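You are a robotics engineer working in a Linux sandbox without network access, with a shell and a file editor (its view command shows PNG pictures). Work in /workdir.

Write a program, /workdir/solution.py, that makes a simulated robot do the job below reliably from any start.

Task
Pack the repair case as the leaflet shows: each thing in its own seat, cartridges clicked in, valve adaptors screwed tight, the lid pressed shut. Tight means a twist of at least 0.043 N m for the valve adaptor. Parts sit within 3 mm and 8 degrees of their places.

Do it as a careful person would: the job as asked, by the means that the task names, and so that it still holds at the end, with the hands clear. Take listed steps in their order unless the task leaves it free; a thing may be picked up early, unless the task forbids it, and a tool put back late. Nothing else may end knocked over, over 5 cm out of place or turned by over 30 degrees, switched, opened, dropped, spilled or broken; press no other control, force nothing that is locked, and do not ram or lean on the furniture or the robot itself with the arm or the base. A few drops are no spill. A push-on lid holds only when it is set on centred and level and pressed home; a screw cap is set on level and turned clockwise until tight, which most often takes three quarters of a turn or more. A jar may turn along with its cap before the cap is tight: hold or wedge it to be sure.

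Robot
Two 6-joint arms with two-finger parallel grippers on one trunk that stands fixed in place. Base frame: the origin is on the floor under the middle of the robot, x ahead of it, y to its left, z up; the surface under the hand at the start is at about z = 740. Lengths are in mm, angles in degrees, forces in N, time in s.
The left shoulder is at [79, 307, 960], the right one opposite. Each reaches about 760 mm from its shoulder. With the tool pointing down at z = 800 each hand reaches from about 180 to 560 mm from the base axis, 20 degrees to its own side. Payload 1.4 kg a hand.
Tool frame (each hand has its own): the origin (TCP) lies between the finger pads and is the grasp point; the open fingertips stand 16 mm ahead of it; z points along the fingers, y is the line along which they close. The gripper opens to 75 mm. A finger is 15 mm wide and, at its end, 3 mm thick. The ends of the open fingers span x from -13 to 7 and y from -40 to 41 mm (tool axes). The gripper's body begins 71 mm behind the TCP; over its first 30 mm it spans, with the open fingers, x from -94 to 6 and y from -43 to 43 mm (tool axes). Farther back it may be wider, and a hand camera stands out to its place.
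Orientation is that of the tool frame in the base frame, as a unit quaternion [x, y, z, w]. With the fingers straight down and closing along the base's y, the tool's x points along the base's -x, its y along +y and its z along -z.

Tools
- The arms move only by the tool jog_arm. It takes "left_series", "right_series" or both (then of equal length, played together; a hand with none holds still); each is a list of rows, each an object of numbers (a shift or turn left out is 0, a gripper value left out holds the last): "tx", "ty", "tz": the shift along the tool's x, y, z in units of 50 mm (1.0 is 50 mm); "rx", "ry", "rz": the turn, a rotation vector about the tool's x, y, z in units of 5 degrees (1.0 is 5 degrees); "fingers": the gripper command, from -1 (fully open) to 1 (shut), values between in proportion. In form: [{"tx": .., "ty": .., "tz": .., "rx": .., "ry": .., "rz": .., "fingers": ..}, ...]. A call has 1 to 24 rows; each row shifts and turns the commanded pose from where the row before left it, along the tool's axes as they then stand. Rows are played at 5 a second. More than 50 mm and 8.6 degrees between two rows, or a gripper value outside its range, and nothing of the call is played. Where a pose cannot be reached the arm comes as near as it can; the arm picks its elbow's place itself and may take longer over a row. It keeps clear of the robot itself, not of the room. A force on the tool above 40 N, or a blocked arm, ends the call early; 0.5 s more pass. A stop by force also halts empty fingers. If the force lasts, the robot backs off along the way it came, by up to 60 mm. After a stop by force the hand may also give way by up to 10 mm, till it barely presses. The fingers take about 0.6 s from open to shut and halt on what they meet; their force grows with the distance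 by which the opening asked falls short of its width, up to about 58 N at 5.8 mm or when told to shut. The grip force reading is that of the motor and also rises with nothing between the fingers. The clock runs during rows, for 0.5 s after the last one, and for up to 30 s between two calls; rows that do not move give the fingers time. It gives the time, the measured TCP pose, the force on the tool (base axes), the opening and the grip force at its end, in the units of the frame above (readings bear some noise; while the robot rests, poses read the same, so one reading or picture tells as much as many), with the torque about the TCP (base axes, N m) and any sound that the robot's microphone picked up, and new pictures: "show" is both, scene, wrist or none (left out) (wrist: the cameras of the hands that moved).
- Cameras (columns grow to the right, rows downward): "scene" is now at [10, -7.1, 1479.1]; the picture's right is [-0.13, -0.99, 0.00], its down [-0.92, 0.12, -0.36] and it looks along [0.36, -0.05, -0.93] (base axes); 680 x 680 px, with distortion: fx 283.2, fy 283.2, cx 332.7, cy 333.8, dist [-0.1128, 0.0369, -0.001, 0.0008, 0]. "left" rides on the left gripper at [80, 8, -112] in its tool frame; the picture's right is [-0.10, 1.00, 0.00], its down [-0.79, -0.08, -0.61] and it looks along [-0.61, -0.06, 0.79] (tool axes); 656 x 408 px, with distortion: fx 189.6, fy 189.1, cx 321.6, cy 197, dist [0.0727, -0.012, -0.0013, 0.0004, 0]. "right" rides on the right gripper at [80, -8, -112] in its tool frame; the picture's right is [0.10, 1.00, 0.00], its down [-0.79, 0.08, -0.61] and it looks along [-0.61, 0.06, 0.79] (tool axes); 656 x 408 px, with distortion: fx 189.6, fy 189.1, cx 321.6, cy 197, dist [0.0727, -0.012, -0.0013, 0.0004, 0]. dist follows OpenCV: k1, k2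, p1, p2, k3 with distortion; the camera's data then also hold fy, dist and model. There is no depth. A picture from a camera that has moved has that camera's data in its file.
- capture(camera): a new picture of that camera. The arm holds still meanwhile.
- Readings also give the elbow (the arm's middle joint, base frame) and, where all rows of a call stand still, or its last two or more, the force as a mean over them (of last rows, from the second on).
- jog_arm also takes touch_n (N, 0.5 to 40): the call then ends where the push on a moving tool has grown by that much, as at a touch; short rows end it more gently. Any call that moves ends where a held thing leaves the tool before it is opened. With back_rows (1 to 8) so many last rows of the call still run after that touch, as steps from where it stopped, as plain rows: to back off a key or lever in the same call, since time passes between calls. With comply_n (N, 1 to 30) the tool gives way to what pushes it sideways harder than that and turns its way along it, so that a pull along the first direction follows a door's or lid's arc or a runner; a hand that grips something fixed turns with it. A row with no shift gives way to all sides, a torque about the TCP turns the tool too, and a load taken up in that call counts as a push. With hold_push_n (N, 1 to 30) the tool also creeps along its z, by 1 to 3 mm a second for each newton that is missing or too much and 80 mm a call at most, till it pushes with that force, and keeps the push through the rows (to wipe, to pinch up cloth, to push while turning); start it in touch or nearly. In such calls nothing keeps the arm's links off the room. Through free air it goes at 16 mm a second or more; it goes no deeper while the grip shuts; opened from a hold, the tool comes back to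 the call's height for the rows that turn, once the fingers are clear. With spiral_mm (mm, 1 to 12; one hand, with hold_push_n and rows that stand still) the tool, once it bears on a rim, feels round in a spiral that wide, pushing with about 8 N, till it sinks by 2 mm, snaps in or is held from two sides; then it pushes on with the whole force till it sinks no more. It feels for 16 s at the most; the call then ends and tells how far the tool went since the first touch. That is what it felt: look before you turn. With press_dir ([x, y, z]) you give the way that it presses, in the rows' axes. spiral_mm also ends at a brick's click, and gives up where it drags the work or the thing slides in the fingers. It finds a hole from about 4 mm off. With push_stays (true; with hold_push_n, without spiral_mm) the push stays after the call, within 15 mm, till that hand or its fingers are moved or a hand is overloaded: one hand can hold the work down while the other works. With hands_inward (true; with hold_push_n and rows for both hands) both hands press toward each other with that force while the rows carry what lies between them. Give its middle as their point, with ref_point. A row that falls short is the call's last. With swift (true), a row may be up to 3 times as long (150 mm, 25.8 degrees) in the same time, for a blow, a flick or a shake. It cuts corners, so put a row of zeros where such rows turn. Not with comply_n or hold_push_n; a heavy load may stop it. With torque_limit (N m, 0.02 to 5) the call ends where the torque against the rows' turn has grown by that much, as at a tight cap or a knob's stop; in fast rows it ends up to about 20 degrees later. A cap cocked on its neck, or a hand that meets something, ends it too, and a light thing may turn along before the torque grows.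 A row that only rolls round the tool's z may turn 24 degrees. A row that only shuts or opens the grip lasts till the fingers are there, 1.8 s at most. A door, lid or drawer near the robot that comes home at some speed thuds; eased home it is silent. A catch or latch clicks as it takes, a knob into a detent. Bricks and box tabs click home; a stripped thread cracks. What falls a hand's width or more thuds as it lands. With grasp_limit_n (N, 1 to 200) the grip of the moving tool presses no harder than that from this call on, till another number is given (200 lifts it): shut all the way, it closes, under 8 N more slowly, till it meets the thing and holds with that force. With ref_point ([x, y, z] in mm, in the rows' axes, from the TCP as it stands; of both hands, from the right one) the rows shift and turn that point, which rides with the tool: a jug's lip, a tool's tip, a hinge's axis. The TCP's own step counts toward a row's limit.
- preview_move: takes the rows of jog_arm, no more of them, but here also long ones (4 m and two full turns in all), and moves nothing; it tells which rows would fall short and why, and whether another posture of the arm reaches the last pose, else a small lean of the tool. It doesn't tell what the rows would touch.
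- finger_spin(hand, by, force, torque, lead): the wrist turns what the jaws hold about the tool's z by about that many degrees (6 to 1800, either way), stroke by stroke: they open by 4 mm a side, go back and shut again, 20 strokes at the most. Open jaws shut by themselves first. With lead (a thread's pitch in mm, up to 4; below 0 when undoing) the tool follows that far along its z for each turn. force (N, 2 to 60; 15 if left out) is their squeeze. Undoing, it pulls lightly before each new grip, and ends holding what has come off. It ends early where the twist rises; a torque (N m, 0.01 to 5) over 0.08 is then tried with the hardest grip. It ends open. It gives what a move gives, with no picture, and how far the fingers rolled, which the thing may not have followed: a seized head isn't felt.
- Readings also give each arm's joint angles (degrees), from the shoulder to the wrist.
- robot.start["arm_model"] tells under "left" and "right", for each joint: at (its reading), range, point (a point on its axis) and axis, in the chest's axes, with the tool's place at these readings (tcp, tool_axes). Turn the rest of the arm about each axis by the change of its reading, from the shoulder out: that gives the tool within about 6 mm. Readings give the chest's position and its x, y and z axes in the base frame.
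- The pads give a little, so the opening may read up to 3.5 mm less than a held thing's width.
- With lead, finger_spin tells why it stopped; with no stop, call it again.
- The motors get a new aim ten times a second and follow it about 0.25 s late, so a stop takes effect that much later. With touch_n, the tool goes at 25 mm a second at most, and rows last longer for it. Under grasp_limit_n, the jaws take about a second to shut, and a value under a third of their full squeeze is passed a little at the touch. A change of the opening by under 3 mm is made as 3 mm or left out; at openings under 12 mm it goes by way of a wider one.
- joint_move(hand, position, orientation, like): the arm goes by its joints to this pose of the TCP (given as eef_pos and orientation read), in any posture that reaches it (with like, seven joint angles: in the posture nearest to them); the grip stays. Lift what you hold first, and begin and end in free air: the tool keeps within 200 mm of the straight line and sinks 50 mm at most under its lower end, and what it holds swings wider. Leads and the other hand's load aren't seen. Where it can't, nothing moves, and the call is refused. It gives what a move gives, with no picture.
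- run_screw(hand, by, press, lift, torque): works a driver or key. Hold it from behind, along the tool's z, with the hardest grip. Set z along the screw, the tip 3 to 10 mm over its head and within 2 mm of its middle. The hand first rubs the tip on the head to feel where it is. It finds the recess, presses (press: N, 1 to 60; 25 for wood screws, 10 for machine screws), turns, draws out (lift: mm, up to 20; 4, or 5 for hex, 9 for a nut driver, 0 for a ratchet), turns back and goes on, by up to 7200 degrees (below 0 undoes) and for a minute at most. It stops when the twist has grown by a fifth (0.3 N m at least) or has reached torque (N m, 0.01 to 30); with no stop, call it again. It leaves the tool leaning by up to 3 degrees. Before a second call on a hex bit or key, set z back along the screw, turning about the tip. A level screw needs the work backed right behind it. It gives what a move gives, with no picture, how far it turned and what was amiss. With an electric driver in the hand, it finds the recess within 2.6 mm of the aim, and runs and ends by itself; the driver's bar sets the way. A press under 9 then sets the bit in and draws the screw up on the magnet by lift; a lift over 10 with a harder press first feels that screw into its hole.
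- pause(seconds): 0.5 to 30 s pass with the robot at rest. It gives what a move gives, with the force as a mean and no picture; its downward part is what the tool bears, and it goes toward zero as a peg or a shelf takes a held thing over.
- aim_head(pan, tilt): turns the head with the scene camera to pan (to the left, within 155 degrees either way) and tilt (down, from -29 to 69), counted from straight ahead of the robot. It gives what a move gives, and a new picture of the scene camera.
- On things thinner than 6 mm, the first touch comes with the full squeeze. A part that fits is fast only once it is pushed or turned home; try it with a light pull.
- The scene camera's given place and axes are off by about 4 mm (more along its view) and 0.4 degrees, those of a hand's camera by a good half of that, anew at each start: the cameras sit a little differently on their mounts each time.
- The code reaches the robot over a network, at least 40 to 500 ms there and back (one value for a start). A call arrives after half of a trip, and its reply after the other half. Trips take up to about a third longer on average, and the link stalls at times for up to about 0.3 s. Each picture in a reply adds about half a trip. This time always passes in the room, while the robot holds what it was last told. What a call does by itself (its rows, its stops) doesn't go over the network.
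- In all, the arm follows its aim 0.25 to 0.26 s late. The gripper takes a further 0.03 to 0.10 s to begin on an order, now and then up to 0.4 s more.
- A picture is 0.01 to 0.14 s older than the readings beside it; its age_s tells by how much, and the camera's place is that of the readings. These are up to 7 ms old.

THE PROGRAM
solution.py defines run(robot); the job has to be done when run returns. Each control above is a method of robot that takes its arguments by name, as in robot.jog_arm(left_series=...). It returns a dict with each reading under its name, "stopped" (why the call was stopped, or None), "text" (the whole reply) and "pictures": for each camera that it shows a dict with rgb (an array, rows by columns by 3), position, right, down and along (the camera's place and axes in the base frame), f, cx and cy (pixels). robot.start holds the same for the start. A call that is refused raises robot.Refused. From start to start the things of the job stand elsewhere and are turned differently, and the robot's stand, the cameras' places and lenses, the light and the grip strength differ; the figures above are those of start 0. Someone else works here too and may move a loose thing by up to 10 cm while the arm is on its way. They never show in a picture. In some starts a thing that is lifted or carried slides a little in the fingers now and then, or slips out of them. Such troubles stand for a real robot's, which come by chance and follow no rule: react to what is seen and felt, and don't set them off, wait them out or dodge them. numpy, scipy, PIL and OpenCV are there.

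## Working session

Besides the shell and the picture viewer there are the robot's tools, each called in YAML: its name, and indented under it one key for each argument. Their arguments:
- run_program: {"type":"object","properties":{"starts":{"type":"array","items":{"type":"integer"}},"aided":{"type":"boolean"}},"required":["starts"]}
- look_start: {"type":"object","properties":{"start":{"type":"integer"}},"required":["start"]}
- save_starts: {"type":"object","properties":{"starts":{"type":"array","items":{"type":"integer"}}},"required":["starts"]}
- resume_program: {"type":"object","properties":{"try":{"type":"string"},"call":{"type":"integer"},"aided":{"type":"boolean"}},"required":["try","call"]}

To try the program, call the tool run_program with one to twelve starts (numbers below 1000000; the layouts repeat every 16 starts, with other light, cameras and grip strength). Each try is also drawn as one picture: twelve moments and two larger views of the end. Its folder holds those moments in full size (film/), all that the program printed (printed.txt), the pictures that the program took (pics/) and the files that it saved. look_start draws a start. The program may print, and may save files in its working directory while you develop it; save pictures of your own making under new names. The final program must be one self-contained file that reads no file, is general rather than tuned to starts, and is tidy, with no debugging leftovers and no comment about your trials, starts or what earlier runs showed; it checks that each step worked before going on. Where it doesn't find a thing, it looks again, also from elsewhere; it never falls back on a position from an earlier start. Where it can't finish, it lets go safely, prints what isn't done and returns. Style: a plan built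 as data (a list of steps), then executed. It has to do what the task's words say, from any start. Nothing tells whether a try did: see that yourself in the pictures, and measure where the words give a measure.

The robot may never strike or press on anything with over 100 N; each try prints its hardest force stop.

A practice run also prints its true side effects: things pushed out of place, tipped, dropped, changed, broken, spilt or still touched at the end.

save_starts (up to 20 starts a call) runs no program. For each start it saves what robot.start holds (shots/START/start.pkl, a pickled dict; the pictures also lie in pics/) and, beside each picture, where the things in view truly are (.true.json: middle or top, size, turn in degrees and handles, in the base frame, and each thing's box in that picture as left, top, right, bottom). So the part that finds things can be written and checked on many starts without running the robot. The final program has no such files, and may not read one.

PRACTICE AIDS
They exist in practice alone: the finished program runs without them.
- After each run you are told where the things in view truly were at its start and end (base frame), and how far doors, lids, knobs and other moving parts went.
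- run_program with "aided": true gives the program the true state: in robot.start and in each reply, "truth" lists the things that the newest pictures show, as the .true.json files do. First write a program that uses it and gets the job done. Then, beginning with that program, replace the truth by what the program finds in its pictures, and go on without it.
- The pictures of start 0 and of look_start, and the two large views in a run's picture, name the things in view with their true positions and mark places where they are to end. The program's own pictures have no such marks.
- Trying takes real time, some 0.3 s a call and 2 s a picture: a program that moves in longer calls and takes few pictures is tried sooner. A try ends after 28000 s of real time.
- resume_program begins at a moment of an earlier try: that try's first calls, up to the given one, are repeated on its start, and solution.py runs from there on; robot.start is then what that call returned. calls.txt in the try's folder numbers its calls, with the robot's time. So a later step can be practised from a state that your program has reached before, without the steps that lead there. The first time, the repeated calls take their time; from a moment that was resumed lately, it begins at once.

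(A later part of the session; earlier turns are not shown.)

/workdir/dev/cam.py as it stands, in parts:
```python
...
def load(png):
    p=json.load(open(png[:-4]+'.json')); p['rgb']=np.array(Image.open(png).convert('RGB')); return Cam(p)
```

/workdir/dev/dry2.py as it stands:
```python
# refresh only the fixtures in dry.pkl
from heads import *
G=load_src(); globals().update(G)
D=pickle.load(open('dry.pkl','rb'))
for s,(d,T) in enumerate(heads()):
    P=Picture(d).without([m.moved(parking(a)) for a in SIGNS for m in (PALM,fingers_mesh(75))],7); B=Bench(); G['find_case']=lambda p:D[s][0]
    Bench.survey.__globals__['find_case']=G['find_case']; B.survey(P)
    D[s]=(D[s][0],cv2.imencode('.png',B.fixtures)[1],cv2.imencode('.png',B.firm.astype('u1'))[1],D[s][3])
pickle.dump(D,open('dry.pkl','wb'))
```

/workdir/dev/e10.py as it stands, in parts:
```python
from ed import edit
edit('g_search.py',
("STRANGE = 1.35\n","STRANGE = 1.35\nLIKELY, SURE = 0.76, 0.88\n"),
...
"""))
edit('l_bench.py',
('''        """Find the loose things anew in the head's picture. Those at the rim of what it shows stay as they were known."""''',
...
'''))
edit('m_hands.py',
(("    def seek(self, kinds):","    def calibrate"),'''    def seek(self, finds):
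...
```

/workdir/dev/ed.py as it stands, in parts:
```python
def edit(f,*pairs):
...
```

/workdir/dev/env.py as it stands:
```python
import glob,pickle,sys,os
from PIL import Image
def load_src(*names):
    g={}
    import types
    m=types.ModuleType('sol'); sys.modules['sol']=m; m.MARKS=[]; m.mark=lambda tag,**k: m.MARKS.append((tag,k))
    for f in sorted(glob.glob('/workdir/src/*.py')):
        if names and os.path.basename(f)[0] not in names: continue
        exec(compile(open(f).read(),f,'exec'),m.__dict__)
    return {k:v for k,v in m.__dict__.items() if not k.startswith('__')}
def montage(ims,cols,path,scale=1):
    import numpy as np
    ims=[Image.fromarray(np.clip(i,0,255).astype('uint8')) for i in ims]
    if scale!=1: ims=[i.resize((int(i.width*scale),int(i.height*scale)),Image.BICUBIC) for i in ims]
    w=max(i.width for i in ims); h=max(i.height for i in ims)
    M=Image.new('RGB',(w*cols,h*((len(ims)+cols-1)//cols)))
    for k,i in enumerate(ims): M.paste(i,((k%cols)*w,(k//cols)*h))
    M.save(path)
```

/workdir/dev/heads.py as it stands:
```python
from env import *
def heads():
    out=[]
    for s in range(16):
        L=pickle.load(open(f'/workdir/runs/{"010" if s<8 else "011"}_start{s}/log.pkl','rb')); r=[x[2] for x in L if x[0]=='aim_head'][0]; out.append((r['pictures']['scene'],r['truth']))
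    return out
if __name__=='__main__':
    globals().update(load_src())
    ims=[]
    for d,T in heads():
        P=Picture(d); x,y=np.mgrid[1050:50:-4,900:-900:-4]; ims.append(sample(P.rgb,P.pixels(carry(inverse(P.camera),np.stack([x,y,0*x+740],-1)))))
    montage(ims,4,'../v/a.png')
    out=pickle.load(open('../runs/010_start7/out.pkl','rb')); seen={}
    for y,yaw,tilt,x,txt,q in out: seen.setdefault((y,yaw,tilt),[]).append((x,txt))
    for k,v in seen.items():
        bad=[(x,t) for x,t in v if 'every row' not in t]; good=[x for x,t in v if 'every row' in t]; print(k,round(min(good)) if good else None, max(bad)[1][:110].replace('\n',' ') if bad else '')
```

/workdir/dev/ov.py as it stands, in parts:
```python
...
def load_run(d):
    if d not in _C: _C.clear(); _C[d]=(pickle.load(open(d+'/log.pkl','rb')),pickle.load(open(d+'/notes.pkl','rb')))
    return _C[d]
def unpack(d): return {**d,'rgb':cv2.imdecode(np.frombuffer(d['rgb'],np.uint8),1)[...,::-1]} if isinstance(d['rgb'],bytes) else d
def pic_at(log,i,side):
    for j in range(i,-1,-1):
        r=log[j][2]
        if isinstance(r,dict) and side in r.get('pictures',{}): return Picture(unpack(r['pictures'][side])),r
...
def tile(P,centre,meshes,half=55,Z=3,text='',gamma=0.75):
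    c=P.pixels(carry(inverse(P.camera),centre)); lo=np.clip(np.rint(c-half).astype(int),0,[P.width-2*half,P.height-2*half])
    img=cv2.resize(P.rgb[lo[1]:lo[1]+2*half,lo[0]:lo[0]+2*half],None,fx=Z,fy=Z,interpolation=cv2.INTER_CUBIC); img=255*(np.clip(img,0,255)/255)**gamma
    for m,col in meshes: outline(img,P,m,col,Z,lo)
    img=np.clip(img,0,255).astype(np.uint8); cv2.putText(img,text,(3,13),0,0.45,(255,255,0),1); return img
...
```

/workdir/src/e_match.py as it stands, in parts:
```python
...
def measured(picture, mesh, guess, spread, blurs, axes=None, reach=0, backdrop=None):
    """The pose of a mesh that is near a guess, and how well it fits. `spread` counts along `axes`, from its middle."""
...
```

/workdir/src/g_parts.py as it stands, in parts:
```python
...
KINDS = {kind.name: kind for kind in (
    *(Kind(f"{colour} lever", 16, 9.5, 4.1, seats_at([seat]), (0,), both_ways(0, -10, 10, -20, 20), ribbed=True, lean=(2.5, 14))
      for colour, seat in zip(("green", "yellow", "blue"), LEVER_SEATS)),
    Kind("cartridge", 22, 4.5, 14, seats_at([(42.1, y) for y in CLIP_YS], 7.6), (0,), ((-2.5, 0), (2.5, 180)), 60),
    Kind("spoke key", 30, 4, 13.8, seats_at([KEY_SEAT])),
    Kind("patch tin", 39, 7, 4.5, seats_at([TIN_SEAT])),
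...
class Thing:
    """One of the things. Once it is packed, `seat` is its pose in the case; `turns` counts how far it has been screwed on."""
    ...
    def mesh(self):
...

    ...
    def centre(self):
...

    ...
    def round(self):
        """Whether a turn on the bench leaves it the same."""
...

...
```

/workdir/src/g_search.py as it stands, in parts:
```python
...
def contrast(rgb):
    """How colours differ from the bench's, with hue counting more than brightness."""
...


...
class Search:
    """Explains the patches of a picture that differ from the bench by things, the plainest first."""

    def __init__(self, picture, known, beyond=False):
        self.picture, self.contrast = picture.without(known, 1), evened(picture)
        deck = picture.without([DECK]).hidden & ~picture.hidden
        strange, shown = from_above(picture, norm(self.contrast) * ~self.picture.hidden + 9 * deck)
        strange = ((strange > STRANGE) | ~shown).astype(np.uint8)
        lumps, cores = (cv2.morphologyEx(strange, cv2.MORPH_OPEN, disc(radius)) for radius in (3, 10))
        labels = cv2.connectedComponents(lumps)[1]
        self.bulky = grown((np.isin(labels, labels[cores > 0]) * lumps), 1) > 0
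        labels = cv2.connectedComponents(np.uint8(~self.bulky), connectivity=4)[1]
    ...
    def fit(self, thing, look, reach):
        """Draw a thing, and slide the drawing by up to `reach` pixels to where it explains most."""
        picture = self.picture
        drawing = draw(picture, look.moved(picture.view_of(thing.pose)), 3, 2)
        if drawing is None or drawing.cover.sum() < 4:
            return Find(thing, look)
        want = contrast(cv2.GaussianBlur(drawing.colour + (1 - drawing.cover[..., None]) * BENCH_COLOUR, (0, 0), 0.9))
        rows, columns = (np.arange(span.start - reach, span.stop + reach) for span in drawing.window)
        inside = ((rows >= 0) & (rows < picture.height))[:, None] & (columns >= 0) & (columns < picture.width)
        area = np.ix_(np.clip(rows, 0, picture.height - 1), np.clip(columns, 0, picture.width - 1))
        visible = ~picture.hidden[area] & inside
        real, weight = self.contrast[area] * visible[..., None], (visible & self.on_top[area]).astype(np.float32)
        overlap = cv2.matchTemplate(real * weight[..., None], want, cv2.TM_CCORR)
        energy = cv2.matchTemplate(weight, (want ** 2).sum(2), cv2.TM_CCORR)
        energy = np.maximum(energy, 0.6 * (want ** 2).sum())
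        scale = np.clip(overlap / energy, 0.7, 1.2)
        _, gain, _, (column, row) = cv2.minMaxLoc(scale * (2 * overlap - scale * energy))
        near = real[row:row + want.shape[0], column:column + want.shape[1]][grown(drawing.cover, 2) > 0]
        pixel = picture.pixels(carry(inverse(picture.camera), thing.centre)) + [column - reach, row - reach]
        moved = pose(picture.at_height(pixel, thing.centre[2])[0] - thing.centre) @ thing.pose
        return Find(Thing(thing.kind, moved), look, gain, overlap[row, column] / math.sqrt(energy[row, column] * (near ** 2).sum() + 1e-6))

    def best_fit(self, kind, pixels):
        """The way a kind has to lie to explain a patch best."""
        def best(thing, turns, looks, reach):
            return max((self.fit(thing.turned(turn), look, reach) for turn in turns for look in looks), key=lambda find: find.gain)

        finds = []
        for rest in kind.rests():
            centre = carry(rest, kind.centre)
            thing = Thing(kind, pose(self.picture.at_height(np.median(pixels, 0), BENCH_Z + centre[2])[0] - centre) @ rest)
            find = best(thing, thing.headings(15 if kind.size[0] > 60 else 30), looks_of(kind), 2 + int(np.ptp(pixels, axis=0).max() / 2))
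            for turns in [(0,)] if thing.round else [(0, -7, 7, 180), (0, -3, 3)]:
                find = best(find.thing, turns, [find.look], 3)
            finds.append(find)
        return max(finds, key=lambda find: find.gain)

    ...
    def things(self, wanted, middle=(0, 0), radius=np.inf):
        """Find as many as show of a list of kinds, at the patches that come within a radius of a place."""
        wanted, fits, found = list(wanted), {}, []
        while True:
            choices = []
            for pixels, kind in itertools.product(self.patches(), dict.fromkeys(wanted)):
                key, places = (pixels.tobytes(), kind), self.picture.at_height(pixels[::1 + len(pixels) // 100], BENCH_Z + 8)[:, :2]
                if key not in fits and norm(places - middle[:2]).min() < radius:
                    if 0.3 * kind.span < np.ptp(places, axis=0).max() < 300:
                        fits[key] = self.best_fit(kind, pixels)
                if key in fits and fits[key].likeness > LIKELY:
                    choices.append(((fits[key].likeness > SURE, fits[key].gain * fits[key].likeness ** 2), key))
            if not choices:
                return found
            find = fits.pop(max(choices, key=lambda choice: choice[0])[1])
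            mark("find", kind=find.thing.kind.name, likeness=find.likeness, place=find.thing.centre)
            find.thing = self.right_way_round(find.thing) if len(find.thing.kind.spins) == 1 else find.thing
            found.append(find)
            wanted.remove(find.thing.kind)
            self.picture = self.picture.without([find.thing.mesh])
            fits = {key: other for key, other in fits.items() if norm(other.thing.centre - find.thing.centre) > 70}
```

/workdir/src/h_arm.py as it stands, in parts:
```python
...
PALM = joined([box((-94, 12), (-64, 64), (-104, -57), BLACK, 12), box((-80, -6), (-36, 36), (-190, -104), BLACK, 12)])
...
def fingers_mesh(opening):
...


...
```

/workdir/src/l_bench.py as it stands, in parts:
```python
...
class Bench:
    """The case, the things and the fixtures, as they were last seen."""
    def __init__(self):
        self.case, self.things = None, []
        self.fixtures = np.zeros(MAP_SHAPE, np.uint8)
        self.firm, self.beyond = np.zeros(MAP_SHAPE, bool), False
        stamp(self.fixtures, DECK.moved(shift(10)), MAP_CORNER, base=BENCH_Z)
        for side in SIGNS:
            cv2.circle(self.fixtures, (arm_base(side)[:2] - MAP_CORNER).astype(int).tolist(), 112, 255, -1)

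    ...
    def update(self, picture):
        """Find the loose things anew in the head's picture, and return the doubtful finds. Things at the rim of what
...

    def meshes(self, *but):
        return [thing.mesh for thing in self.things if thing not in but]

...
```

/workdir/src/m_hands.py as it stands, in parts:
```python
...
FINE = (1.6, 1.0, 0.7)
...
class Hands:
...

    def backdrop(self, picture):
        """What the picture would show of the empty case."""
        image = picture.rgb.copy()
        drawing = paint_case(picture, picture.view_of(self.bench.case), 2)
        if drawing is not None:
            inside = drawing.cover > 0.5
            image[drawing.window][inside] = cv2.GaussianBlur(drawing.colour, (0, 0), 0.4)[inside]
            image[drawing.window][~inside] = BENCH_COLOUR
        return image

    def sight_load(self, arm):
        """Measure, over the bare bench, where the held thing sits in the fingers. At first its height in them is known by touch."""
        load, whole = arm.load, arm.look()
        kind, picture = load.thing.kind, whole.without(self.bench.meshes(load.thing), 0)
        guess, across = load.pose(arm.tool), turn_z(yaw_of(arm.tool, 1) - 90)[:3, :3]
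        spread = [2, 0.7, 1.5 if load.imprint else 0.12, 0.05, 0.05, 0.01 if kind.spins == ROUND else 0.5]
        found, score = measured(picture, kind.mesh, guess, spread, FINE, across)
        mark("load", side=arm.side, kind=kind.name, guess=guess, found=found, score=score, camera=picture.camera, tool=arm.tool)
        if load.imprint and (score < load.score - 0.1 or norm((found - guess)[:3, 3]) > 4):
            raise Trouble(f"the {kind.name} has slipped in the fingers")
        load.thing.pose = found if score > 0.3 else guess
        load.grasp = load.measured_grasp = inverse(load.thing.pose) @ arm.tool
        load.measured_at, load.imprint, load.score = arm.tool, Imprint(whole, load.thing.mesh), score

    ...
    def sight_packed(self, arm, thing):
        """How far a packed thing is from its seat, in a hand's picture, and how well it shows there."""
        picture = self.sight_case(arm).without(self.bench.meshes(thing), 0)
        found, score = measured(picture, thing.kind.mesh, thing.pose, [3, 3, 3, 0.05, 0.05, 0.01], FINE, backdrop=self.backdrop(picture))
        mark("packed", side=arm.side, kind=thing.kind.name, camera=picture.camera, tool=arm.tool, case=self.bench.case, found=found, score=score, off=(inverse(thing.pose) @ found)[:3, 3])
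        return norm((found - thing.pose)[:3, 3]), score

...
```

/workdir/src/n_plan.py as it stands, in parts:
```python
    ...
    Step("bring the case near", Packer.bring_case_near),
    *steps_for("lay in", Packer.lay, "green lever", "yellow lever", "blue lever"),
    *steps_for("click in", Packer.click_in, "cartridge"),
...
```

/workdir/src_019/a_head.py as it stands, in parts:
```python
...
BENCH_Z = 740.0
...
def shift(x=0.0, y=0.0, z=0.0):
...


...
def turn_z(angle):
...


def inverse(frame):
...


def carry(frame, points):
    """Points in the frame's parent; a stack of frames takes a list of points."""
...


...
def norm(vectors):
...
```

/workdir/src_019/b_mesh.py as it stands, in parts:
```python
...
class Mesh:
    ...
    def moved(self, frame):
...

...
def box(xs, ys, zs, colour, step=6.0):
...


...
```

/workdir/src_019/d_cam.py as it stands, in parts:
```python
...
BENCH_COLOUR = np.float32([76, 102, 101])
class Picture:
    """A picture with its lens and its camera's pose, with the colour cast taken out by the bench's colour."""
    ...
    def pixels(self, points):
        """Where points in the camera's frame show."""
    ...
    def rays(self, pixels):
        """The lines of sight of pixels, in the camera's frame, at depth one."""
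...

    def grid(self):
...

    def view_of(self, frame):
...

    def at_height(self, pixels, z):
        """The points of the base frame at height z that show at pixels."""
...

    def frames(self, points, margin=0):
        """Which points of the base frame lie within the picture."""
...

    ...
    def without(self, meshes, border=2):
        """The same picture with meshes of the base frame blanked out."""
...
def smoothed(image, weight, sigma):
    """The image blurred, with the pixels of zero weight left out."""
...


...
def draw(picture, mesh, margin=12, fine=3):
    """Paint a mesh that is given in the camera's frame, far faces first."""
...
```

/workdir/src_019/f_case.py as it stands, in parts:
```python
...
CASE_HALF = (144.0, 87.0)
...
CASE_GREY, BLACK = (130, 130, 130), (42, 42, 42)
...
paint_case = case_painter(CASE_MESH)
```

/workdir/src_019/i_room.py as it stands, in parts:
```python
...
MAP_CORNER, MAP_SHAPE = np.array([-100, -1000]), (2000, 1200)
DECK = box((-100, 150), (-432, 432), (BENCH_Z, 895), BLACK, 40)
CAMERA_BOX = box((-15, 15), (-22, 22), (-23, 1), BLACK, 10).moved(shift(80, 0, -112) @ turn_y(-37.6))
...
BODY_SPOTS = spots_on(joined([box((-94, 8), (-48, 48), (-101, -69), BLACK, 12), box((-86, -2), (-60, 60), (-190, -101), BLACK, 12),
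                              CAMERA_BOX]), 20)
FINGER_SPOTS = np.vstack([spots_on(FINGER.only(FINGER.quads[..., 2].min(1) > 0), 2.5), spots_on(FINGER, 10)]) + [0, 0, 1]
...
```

```bash
cd /workdir/dev; cat ov.py | head -40; python3 - <<'EOF'
import pickle,glob,numpy as np,cv2
from env import *
best=[]
for f in glob.glob('../runs/02[01]_start*/log.pkl')+glob.glob('../runs/019_start*/log.pkl'):
    L=pickle.load(open(f,'rb'))
    for i,(n,k,r) in enumerate(L):
        if isinstance(r,dict):
            for c,d in (r.get('pictures') or {}).items():
                if c!='scene' and isinstance(d['rgb'],bytes): best.append((d['along'][0]+d['position'][0]/1500,f,i,np.round(d['position']),np.round(d['along'],2),d['rgb']))
    best=sorted(best,key=lambda b:b[0])[:40]; del L
seen=set(); out=[]
for b in best:
    if b[1] not in seen and len(out)<4: seen.add(b[1]); print(b[:5]); out.append(cv2.imdecode(np.frombuffer(b[5],'u1'),1)[...,::-1])
montage(out,2,'../v/ov.png')
EOF
```

```text
from env import *
import numpy as np, cv2
np.set_printoptions(linewidth=220,suppress=True,precision=1)
globals().update(load_src())
_C={}
def load_run(d):
    if d not in _C: _C.clear(); _C[d]=(pickle.load(open(d+'/log.pkl','rb')),pickle.load(open(d+'/notes.pkl','rb')))
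    return _C[d]
def unpack(d): return {**d,'rgb':cv2.imdecode(np.frombuffer(d['rgb'],np.uint8),1)[...,::-1]} if isinstance(d['rgb'],bytes) else d
def pic_at(log,i,side):
    for j in range(i,-1,-1):
        r=log[j][2]
        if isinstance(r,dict) and side in r.get('pictures',{}): return Picture(unpack(r['pictures'][side])),r
def outline(img,P,mesh,col,Z,lo):
    Q=object.__new__(Picture); vars(Q).update(vars(P)); Q.matrix=P.matrix.copy(); Q.matrix[:2]*=Z; Q.matrix[:2,2]+=(Z-1)/2-np.array(lo)*Z; Q.height,Q.width=img.shape[:2]
    d=draw(Q,mesh.moved(inverse(P.camera)),2,1)
    if d is None: return
    g=(d.colour.sum(2)/3+200*d.cover).astype(np.float32); e=(np.abs(cv2.Sobel(g,-1,1,0,ksize=1))+np.abs(cv2.Sobel(g,-1,0,1,ksize=1)))>22
    e=e&(d.cover>0.5)
    img[d.window][e]=0.4*img[d.window][e]+0.6*np.array(col)
def tile(P,centre,meshes,half=55,Z=3,text='',gamma=0.75):
    c=P.pixels(carry(inverse(P.camera),centre)); lo=np.clip(np.rint(c-half).astype(int),0,[P.width-2*half,P.height-2*half])
    img=cv2.resize(P.rgb[lo[1]:lo[1]+2*half,lo[0]:lo[0]+2*half],None,fx=Z,fy=Z,interpolation=cv2.INTER_CUBIC); img=255*(np.clip(img,0,255)/255)**gamma
    for m,col in meshes: outline(img,P,m,col,Z,lo)
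    img=np.clip(img,0,255).astype(np.uint8); cv2.putText(img,text,(3,13),0,0.45,(255,255,0),1); return img
def tiles(d,ids,case=False,half=55,Z=3,raw=False):
    log,notes=load_run(d); out=[]
    for t,i,k in notes:
        if i in ids and 'camera' in k:
            P,r=pic_at(log,i,k['side']); P.camera=k['camera']; K=KINDS[k['kind']]
            ms=[(K.mesh.moved(k['found']),(255,0,255))]+([(CASE_MESH.moved(k['case']),(0,255,255))] if case and 'case' in k else [])
            c=carry(k['found'],K.centre)
            if raw: out.append(tile(P,c,[],half,Z,f"{t}{i}"))
            out.append(tile(P,c,ms,half,Z,f"{t}{i} {k['score']:.2f}"))
    return out
if __name__=='__main__':
    a=sys.argv; ids=[int(x) for x in a[2:] if x.isdigit()]
    montage(tiles(a[1],ids,'case' in a,raw='raw' in a),4,'/workdir/v/ov.png')
(np.float64(-0.4988), '../runs/021_start13/log.pkl', 1035, array([ 328., -125.,  834.]), array([-0.72, -0.68, -0.14]))
(np.float64(-0.2797), '../runs/021_start1/log.pkl', 1804, array([ 448., -121.,  910.]), array([-0.58, -0.08, -0.81]))
(np.float64(-0.27883333333333327), '../runs/019_start2/log.pkl', 1651, array([ 452., -127.,  905.]), array([-0.58,  0.3 , -0.76]))
(np.float64(-0.27786666666666665), '../runs/021_start5/log.pkl', 834, array([439., -74., 901.]), array([-0.57,  0.28, -0.77]))
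```

View /workdir/v/ov.png

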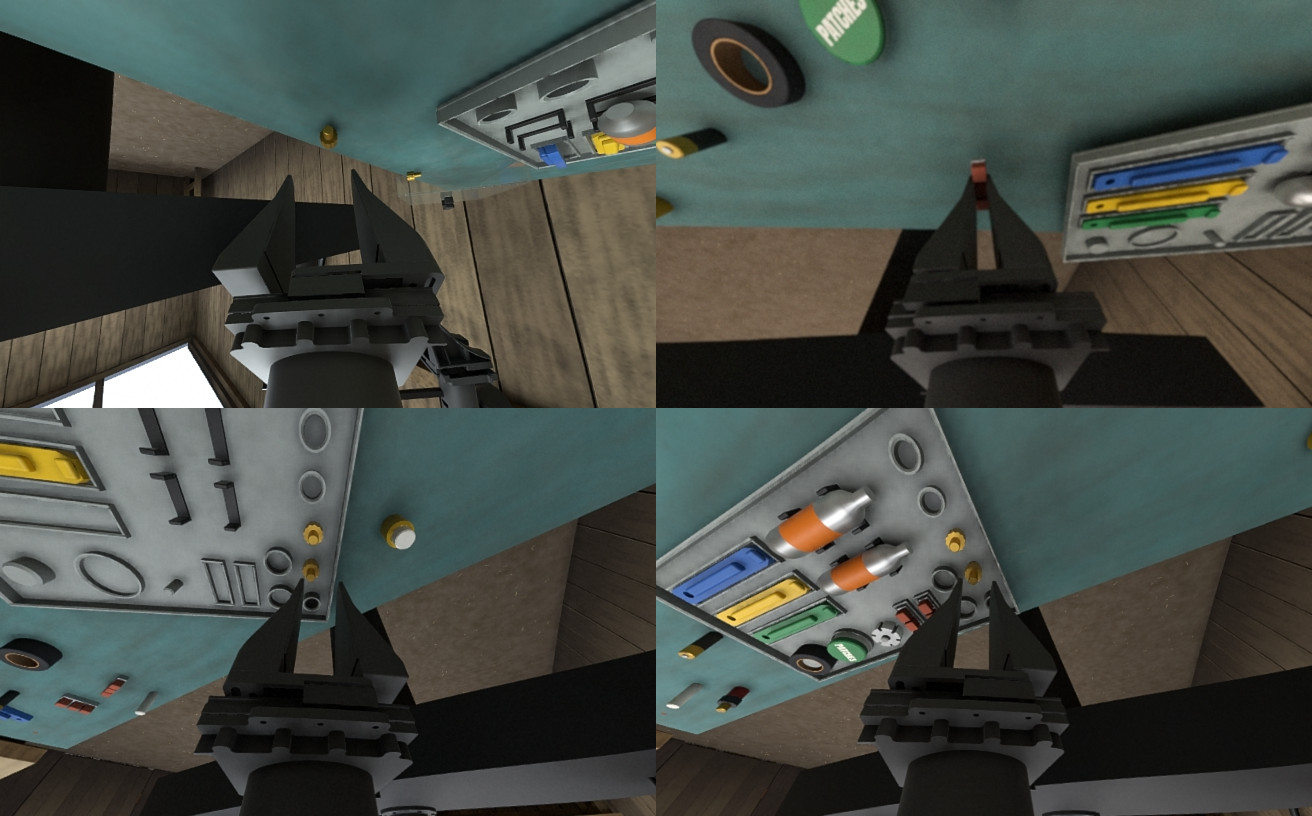

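```bash
cd /workdir/dev; python3 - <<'EOF'
from ov import *
def hit(run,i,pxs):
    L=load_run(run)[0]; r=L[i][2]; side=[c for c in r['pictures'] if c!='scene'][0]; P=Picture(unpack(r['pictures'][side]))
    ray=P.rays(pxs)@P.camera[:3,:3].T; o=P.camera[:3,3]
    print(run,i); print(o+ray*((150-o[0])/ray[:,:1]))
hit('../runs/021_start13',1035,[(10,187),(200,197),(350,206),(10,338),(200,280)])
hit('../runs/021_start1',1804,[(20,345),(180,337),(500,335),(540,337)])
hit('../runs/021_start5',834,[(500,322),(650,292),(500,388),(650,360)])
EOF
```

```text
../runs/021_start13 1035
[[ 150.   -81.6  779.2]
 [ 150.  -160.6  789.5]
 [ 150.  -346.9  815.4]
 [ 150.   -81.8  851.8]
 [ 150.  -154.3  852.9]]
../runs/021_start1 1804
[[ 150.   217.8  786.2]
 [ 150.    40.9  794.4]
 [ 150.  -375.2  814.8]
 [ 150.  -425.7  818. ]]
../runs/021_start5 834
[[ 150.  -142.5  818.5]
 [ 150.  -259.9  805.4]
 [ 150.  -113.3  865.7]
 [ 150.  -219.4  851.3]]
```

```bash
cd /workdir/dev; python3 - <<'EOF'
from ov import *
import glob
out=[]
for run in ['../runs/021_start5','../runs/021_start11','../runs/021_start13','../runs/021_start1']:
    L,N=load_run(run); c=[]
    for t,i,k in N:
        if t in('thing','packed','load') and 'camera' in k:
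            P=None; cam=k['camera']; s=carry(inverse(cam),np.array([155,cam[1,3],830.]))
            if s[2]>30 and abs(s[0]/s[2])<1.4 and abs(s[1]/s[2])<1.0: c.append((abs(s[1]/s[2])+cam[0,3]/400,i,k))
    for _,i,k in sorted(c,key=lambda e:e[0])[:1]:
        P,r=pic_at(L,i,k['side']); P.camera=k['camera']; img=(255*(np.clip(P.rgb,0,255)/255)**0.55).astype('u1').copy()
        print(run,i,k['camera'][:3,3])
        for z,col in((800,(255,0,0)),(820,(255,128,0)),(840,(255,255,0)),(860,(0,255,0)),(880,(0,255,255))):
            pts=np.array([[158,y,z] for y in range(-430,431,30)],float); ok=P.frames(pts)
            for u,v in P.pixels(carry(inverse(P.camera),pts[ok])): cv2.circle(img,(int(round(u)),int(round(v))),1,col,-1)
        out.append(img)
montage(out,2,'../v/ov.png')
EOF
```

```text
../runs/021_start5 1002 [396.7 -71.6 924.9]
../runs/021_start11 1211 [295.  -27.8 910.4]
../runs/021_start13 1080 [ 226.8 -241.8  896.6]
../runs/021_start1 1577 [449.9 110.3 917.5]
```

View /workdir/v/ov.png

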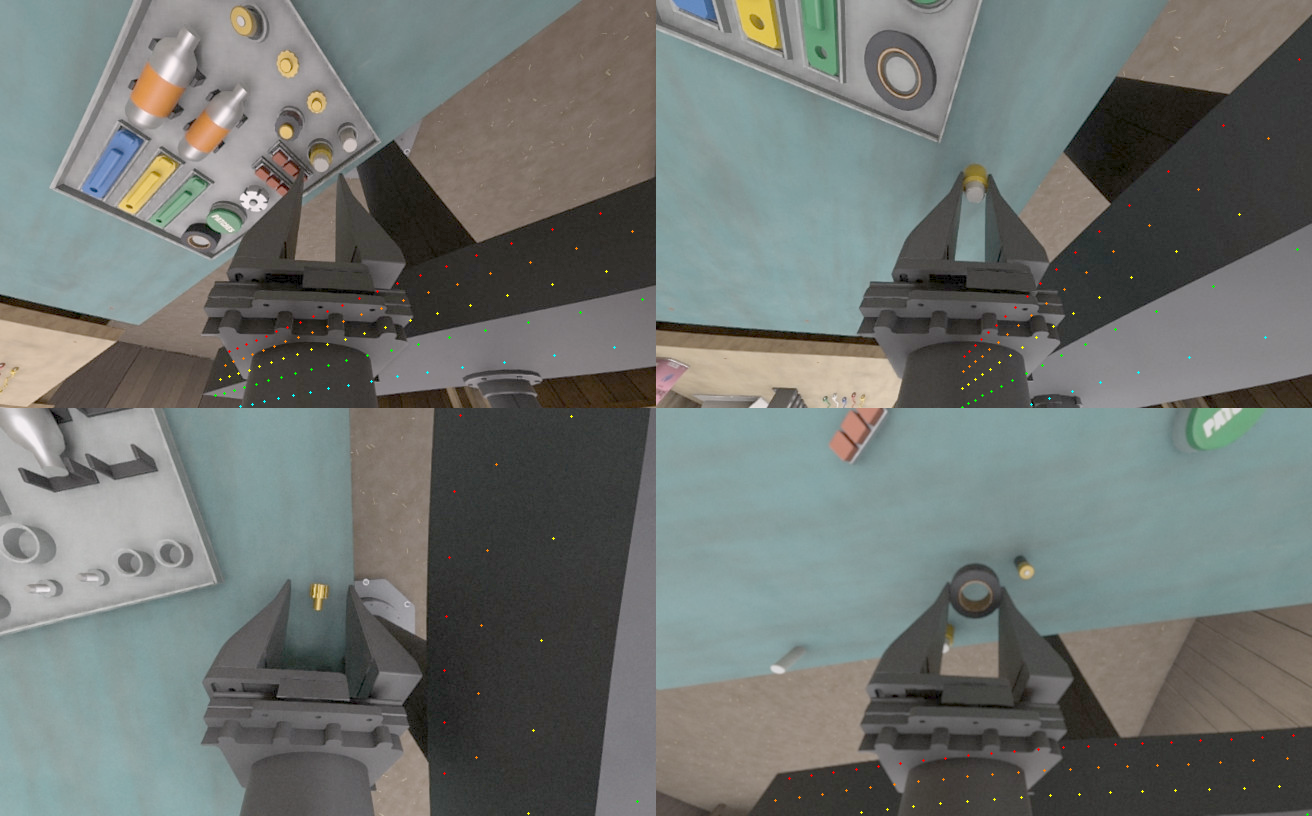

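```bash
cd /workdir/dev; cat > dk.py <<'EOF'
from heads import *
globals().update(load_src())
H=heads(); out=[]
for s in (7,10):
    P=Picture(H[s][0]); img=(255*(np.clip(P.rgb,0,255)/255)**0.7).astype('u1').copy()
    img=cv2.resize(img,None,fx=2,fy=2,interpolation=cv2.INTER_CUBIC)
    for (x,y,z),col in(((150,432,895),(255,0,0)),((160,440,850),(0,255,0))):
        pts=np.array([[x,t,z] for t in np.linspace(-y,y,40)]+[[t,sg*y,z] for t in np.linspace(-100,x,12) for sg in(-1,1)],float)
        for u,v in P.pixels(carry(inverse(P.camera),pts)): cv2.circle(img,(int(round(2*u+.5)),int(round(2*v+.5))),2,col,-1)
    out.append(img[740:1160])
montage(out,1,'../v/ov.png')
EOF
python3 dk.py
```

```text
(no output)
```

View /workdir/v/ov.png

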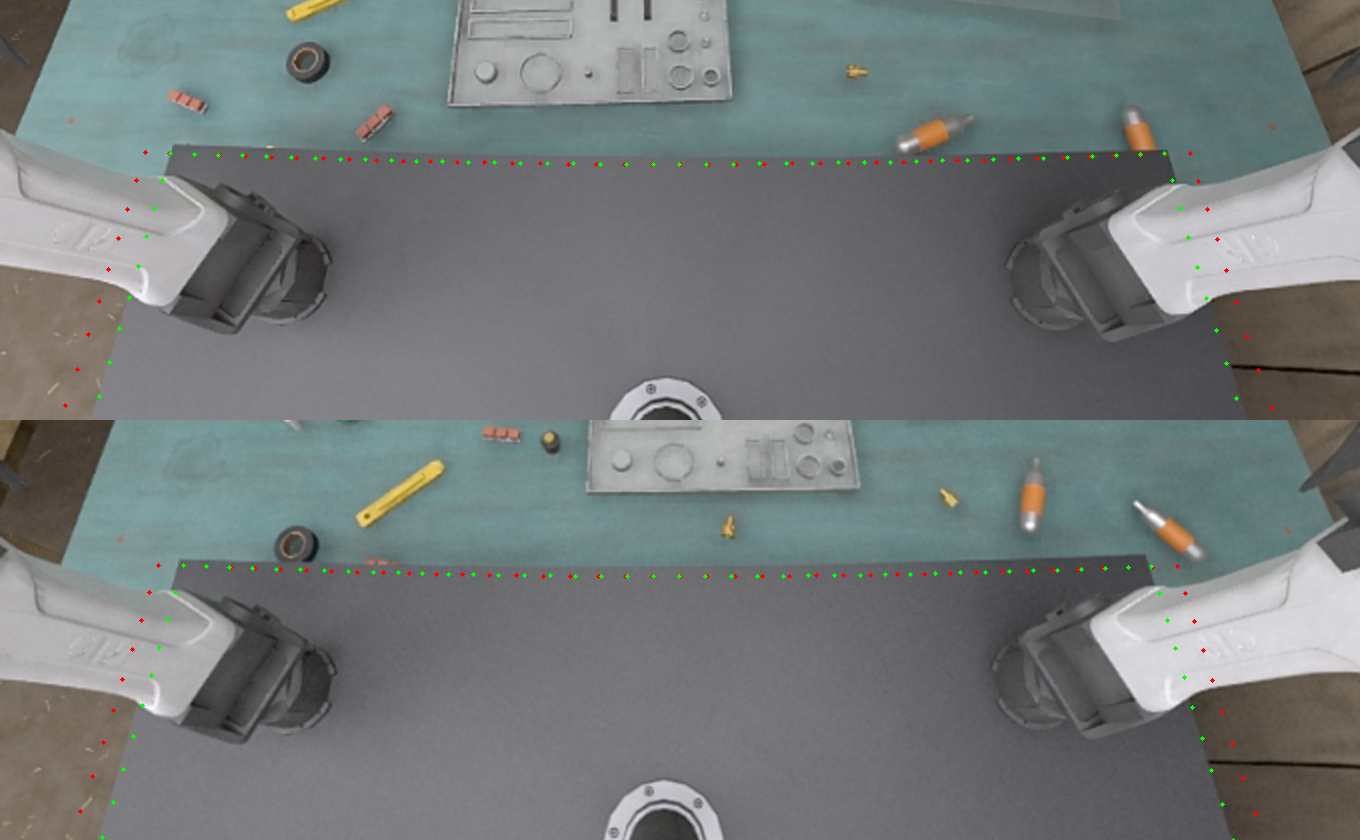

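```bash
cd /workdir/dev; cat > e11.py <<'EOF'
from ed import edit
edit('i_room.py',
("DECK = box((-100, 150), (-432, 432), (BENCH_Z, 895), BLACK, 40)","DECK = box((-100, 162), (-440, 440), (BENCH_Z, 855), BLACK, 40)"),
("                              CAMERA_BOX]), 20)","                              box((8, 70), (-12, 12), (-112, -102), BLACK, 12), CAMERA_BOX]), 20)"))
edit('l_bench.py',("DECK.moved(shift(10))","DECK"),(".tolist(), 112, 255, -1)",".tolist(), 60, 255, -1)"))
EOF
python3 e11.py; python3 dry2.py; (python3 dry.py 7 3 > /tmp/d1.txt &  python3 dry.py 10 11  > /tmp/d2.txt; wait); cat /tmp/d1.txt /tmp/d2.txt
```

```text
7 13s n=22 gre:l0 yel:l0 blu:l0 car:r0/54 car:r37> car:r0 key:l0 tin:l0 tap:l0 pad:l0 pad:l8 ada:r30> ada:r0~15 ada:r0> ada:l45> ada:r0~15 cel:l0 cel:l0 hea:l0 cha:r15 pot:l15 lid:r8
3 16s n=27 cel:l0> car:l0> tap:l0> pad:l8> DRAGr0[-84.  64.  12.] gre:l0> gre:l0/61 yel:l38> yel:r0 blu:l8> blu:l0 car:l0 car:r0/62 key:l0 tin:l8 tap:l0/57 pad:l0 pad:l0 ada:r30> ada:l0~15 ada:r23> ada:l0~15 cel:l0 cel:l0 hea:l0 cha:l8 pot:l0 lid:r8
10 18s n=26 hea:r0> ada:r30> DRAGl0[ -9.  -0. -12.] gre:l0> gre:l0 yel:l0 blu:l0/60 car:r0 car:r8> car:r0 key:l0 tin:l0 tap:l8 pad:l0 pad:l23> pad:l0/56 ada:r0~15 ada:r23> ada:r0~15 cel:l0> cel:r0 cel:l30> cel:r0 hea:r0 cha:l0/58 pot:l0 lid:r0
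11 23s n=27 tin:l0> DRAGr0[-2. 49.  0.] gre:r8 yel:l8/61 blu:l0> blu:r0/58 car:r0 car:r8 key:r0 tin:l0 tap:l0 pad:r0 pad:l15 ada:r0> ada:r30> ada:r0~15 ada:r0> ada:r30> ada:r0~15 cel:r8 cel:l0> cel:r0 hea:l0> hea:r0 cha:l23> cha:r0 pot:r0 lid:r15
```

```bash
cd /workdir/dev; cat > e12.py <<'EOF'
from ed import edit
edit('g_search.py',
('''    """Explains the patches of a picture that differ from the bench by things, the plainest first."""
''','''    """Explains the patches of a picture that differ from the bench by things, the plainest first."""
    ground, level = BENCH_COLOUR, BENCH_Z
'''),
("(1 - drawing.cover[..., None]) * BENCH_COLOUR, (0, 0), 0.9))\n","(1 - drawing.cover[..., None]) * self.ground, (0, 0), 0.9))\n        want -= contrast(self.ground)\n"),
("np.median(pixels, 0), BENCH_Z + centre[2])","np.median(pixels, 0), self.level + centre[2])"),
("""norm(other.thing.centre - find.thing.centre) > 70}
""",'''norm(other.thing.centre - find.thing.centre) > 70}


class CaseSearch(Search):
    """Explains what differs in the case from a backdrop that shows it with the packed things."""
    ground, level = np.float32(CASE_GREY), BENCH_Z + 10

    def __init__(self, picture, backdrop, case):
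        places = carry(inverse(case), picture.at_height(picture.grid(), self.level))[:, :2]
        self.picture, self.on_top = picture, (np.abs(places) < np.add(CASE_HALF, 12)).all(1).reshape(picture.hidden.shape)
        weight = np.float32(self.on_top & ~picture.hidden)
        light = (smoothed(picture.rgb, weight, 30).sum(2) + 1) / (smoothed(backdrop, weight, 30).sum(2) + 1)
        self.contrast = contrast(picture.rgb / light[..., None]) - contrast(cv2.GaussianBlur(backdrop, (0, 0), 0.8))

    def stray(self, kind):
        """The likeliest way for a thing to lie loose in the case."""
        pixels = np.argwhere(self.on_top)[:, ::-1]
        tiles = np.unique(pixels // 70, axis=0, return_inverse=True)[1].ravel()
        return max((self.best_fit(kind, pixels[tiles == tile]) for tile in np.unique(tiles)), key=lambda find: find.gain * find.likeness ** 2)
'''))
edit('l_bench.py',
("    def meshes(self, *but):",'''    def backdrop(self, picture, *but):
        """What a picture would show of the case and of the things packed in it."""
        image = np.zeros_like(picture.rgb) + BENCH_COLOUR
        packed = sorted((thing for thing in self.things if thing.seat is not None and thing not in but),
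                        key=lambda thing: -norm(thing.centre - picture.camera[:3, 3]))
        case = paint_case(picture, picture.view_of(self.case), 2)
        if case is not None:
            image[case.window][case.cover > 0.5] = cv2.GaussianBlur(case.colour, (0, 0), 0.4)[case.cover > 0.5]
        for drawing in filter(None, (draw(picture, thing.mesh.moved(inverse(picture.camera))) for thing in packed)):
            image[drawing.window] = drawing.colour + (1 - drawing.cover[..., None]) * image[drawing.window]
        return image

    def meshes(self, *but):'''))
edit('m_hands.py',
(("    def backdrop(self, picture):","    def sight_load"),""),
("backdrop=self.backdrop(picture))","backdrop=self.bench.backdrop(picture, thing))"))
EOF
python3 e12.py; cat > st.py <<'EOF'
from ov import *
import time
NM={'marking chalk':'chalk','gas cartridge':'cartridge','round spoke key':'spoke key'}
def truths(r,case):
    o=[]
    for t in r.get('truth',[]):
        if 'centre' not in t: continue
        n=NM.get(t['name'],t['name']); c=carry(inverse(case),np.array(t['centre'],float))
        if abs(c[0])<150 and abs(c[1])<95: o.append((n,c,t.get('tilt'),t.get('yaw')))
    return o
if __name__=='__main__':
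  for run in sys.argv[1:]:
    L,N=load_run(run); last=None
    for t,i,k in N:
        if t=='packed':
            P,r=pic_at(L,i,k['side']); tc=[x for x in r['truth'] if 'case' in x['name'] and 'lid' not in x['name']]
            if not tc: continue
            case=shift(*tc[0]['centre'][:2],740)@turn_z(tc[0]['yaw']); o=[]
            for n,c,tilt,yaw in truths(r,case):
                ks=[K for K in KINDS.values() if n.split()[-1] in K.name]
                if ks and 'lid' not in n and min(norm(carry(s,K.centre)-c) for K in ks for s in K.seats)>3.5: o.append((n,c.round().tolist(),tilt))
            if o: print(run,i,k['kind'],round(k['score'],2),k['off'].round(1),o)
EOF
python3 st.py ../runs/021_start11 ../runs/021_start13 ../runs/021_start1 ../runs/020_start* | cut -c1-210 | head -50
```

```text
../runs/021_start11 1185 chalk 0.15 [-3.8 -0.7  0.6] [('chalk', [110.0, -73.0, 21.0], 0)]
../runs/021_start11 1221 glue pot 0.8 [-0.3 -1.  -1.7] [('chalk', [110.0, -73.0, 21.0], 0)]
../runs/021_start13 625 spoke key 0.58 [-0.8  0.6 -0.3] [('tyre lever', [-77.0, 65.0, 15.0], 84), ('cartridge', [18.0, 18.0, 19.0], 76)]
../runs/021_start13 681 patch tin 0.69 [ 1.6 -0.5  2.8] [('tyre lever', [-77.0, 65.0, 15.0], 84), ('cartridge', [18.0, 18.0, 19.0], 76)]
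../runs/021_start13 746 rim tape 0.83 [-0.5  1.3  1.5] [('tyre lever', [-77.0, 65.0, 15.0], 84), ('cartridge', [18.0, 18.0, 19.0], 76)]
../runs/021_start13 976 brake pad 0.67 [-0.3  1.1 -1.9] [('tyre lever', [-77.0, 65.0, 15.0], 84), ('cartridge', [18.0, 18.0, 19.0], 76)]
../runs/021_start13 1030 brake pad 0.62 [-0.1  0.6 -2.2] [('tyre lever', [-77.0, 65.0, 15.0], 84), ('cartridge', [18.0, 18.0, 19.0], 76)]
../runs/021_start13 1215 valve adaptor 0.72 [ 0.8 -1.7 -0.5] [('tyre lever', [-76.0, 66.0, 15.0], 84), ('cartridge', [18.0, 19.0, 19.0], 76)]
../runs/021_start13 1385 valve adaptor 0.49 [-1.6 -0.5 -1.6] [('tyre lever', [-77.0, 63.0, 15.0], 85), ('cartridge', [17.0, 18.0, 19.0], 77)]
../runs/021_start13 1485 lamp cell 0.56 [ 1.  -0.3 -1.7] [('tyre lever', [-77.0, 63.0, 15.0], 85), ('cartridge', [17.0, 18.0, 19.0], 77)]
../runs/020_start12 640 yellow lever 0.73 [ 0.6  1.  -2.4] [('tyre lever', [-71.0, 16.0, 15.0], 74)]
../runs/020_start12 727 blue lever 0.55 [-0.6 -0.4 -1.7] [('tyre lever', [-71.0, 15.0, 15.0], 75)]
```

```bash
cd /workdir/dev; cat > st2.py <<'EOF'
from st import *
def scene(run,i):
    L,N=load_run(run); k=[k for t,j,k in N if t=='packed' and j==i][0]; P,r=pic_at(L,i,k['side']); P.camera=k['camera']
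    P=P.without([m.moved(k['tool']) for m in(PALM,fingers_mesh(r[k['side']+'_width']))],1)
    B=Bench(); B.case=k['case']
    for t,j,kk in N:
        if t=='state' and j<=i+3: S=kk
    for row in S['things']:
        K=list(KINDS.values())[int(row[0])]
        if row[4]:
            c=carry(inverse(S['case']),row[1:4]); seat=min(K.seats,key=lambda s:norm(carry(s,K.centre)-c)); B.things.append(Thing(K,B.case@seat,seat))
    return P,B
T=[]
for run,i,name,drop in(('021_start11',1185,'chalk',0),('021_start11',1221,'chalk',0),('021_start13',625,'cartridge',1),('021_start13',976,'cartridge',1),('021_start13',625,'blue lever',0),('020_start12',640,'green lever',0),('020_start12',727,'green lever',0),('021_start5',None,None,0)):
    run='../runs/'+run
    if i is None: break
    P,B=scene(run,i); K=KINDS[name]
    B.things=[t for t in B.things if t.kind is not K or (drop and t.seat[1,3]>40)]
    t0=time.time(); S=CaseSearch(P,B.backdrop(P),B.case); f=S.stray(K); t1=time.time()
    found,score=measured(P,K.mesh,f.thing.pose,[6,6,4,8,8,12],(2.5,*FINE),backdrop=B.backdrop(P))
    print(run,i,name,round(f.likeness,2),round(f.gain),carry(inverse(B.case),f.thing.centre),round(score,2),carry(inverse(B.case),carry(found,K.centre)),round(t1-t0,1), 'others',[(k.name[-4:],round(S.stray(k).likeness,2)) for k in [KINDS[n] for n in('spoke key','glue pot','valve adaptor','lamp cell','rim tape')]])
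    T.append(tile(P,f.thing.centre,[(K.mesh.moved(found),(255,0,255))],70,2,f'{i} {name}')); P.rgb=np.repeat(np.minimum(norm(S.contrast)*S.on_top*~P.hidden*40,255)[...,None],3,2); T.append(tile(P,f.thing.centre,[],70,2))
montage(T,4,'../v/ov.png')
EOF
python3 st2.py 2>&1 | sed 's/np.float32//g'
```

```text
../runs/021_start11 1185 chalk 0.89 3000 [117.6 -68.9  15.9] 0.69 [113.9 -70.3  18.6] 2.1 others [(' key', (0.62)), (' pot', (0.0)), ('ptor', (-0.0)), ('cell', (-0.0)), ('tape', (0.02))]
../runs/021_start11 1221 chalk 0.87 2469 [112.4 -71.4  25. ] 0.76 [112.6 -70.4  23.3] 1.6 others [(' key', (0.58)), (' pot', (0.0)), ('ptor', (0.0)), ('cell', (0.77)), ('tape', (0.64))]
../runs/021_start13 625 cartridge 0.8 36360 [17.6 18.  21. ] 0.68 [17.6 18.3 20.7] 8.2 others [(' key', (0.55)), (' pot', (0.73)), ('ptor', (0.75)), ('cell', (0.64)), ('tape', (0.39))]
../runs/021_start13 976 cartridge 0.87 73295 [18.1 18.9 21. ] 0.66 [17.6 18.4 16.8] 10.3 others [(' key', (0.56)), (' pot', (0.84)), ('ptor', (0.81)), ('cell', (0.64)), ('tape', (-0.01))]
../runs/021_start13 625 blue lever 0.66 17006 [-64.7  62.3  15.9] 0.23 [-63.3  57.4  20. ] 5.2 others [(' key', (0.55)), (' pot', (0.73)), ('ptor', (0.75)), ('cell', (0.75)), ('tape', (0.39))]
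../runs/020_start12 640 green lever 0.84 15019 [-70.1  14.1  15.9] 0.62 [-71.1  13.5  14.4] 4.2 others [(' key', (0.31)), (' pot', (0.0)), ('ptor', (0.74)), ('cell', (0.5)), ('tape', (0.0))]
../runs/020_start12 727 green lever 0.82 24546 [-69.6  13.5  15.9] 0.57 [-72.5  14.2  19.6] 4.6 others [(' key', (0.49)), (' pot', (0.03)), ('ptor', (0.38)), ('cell', (0.56)), ('tape', (0.03))]
```

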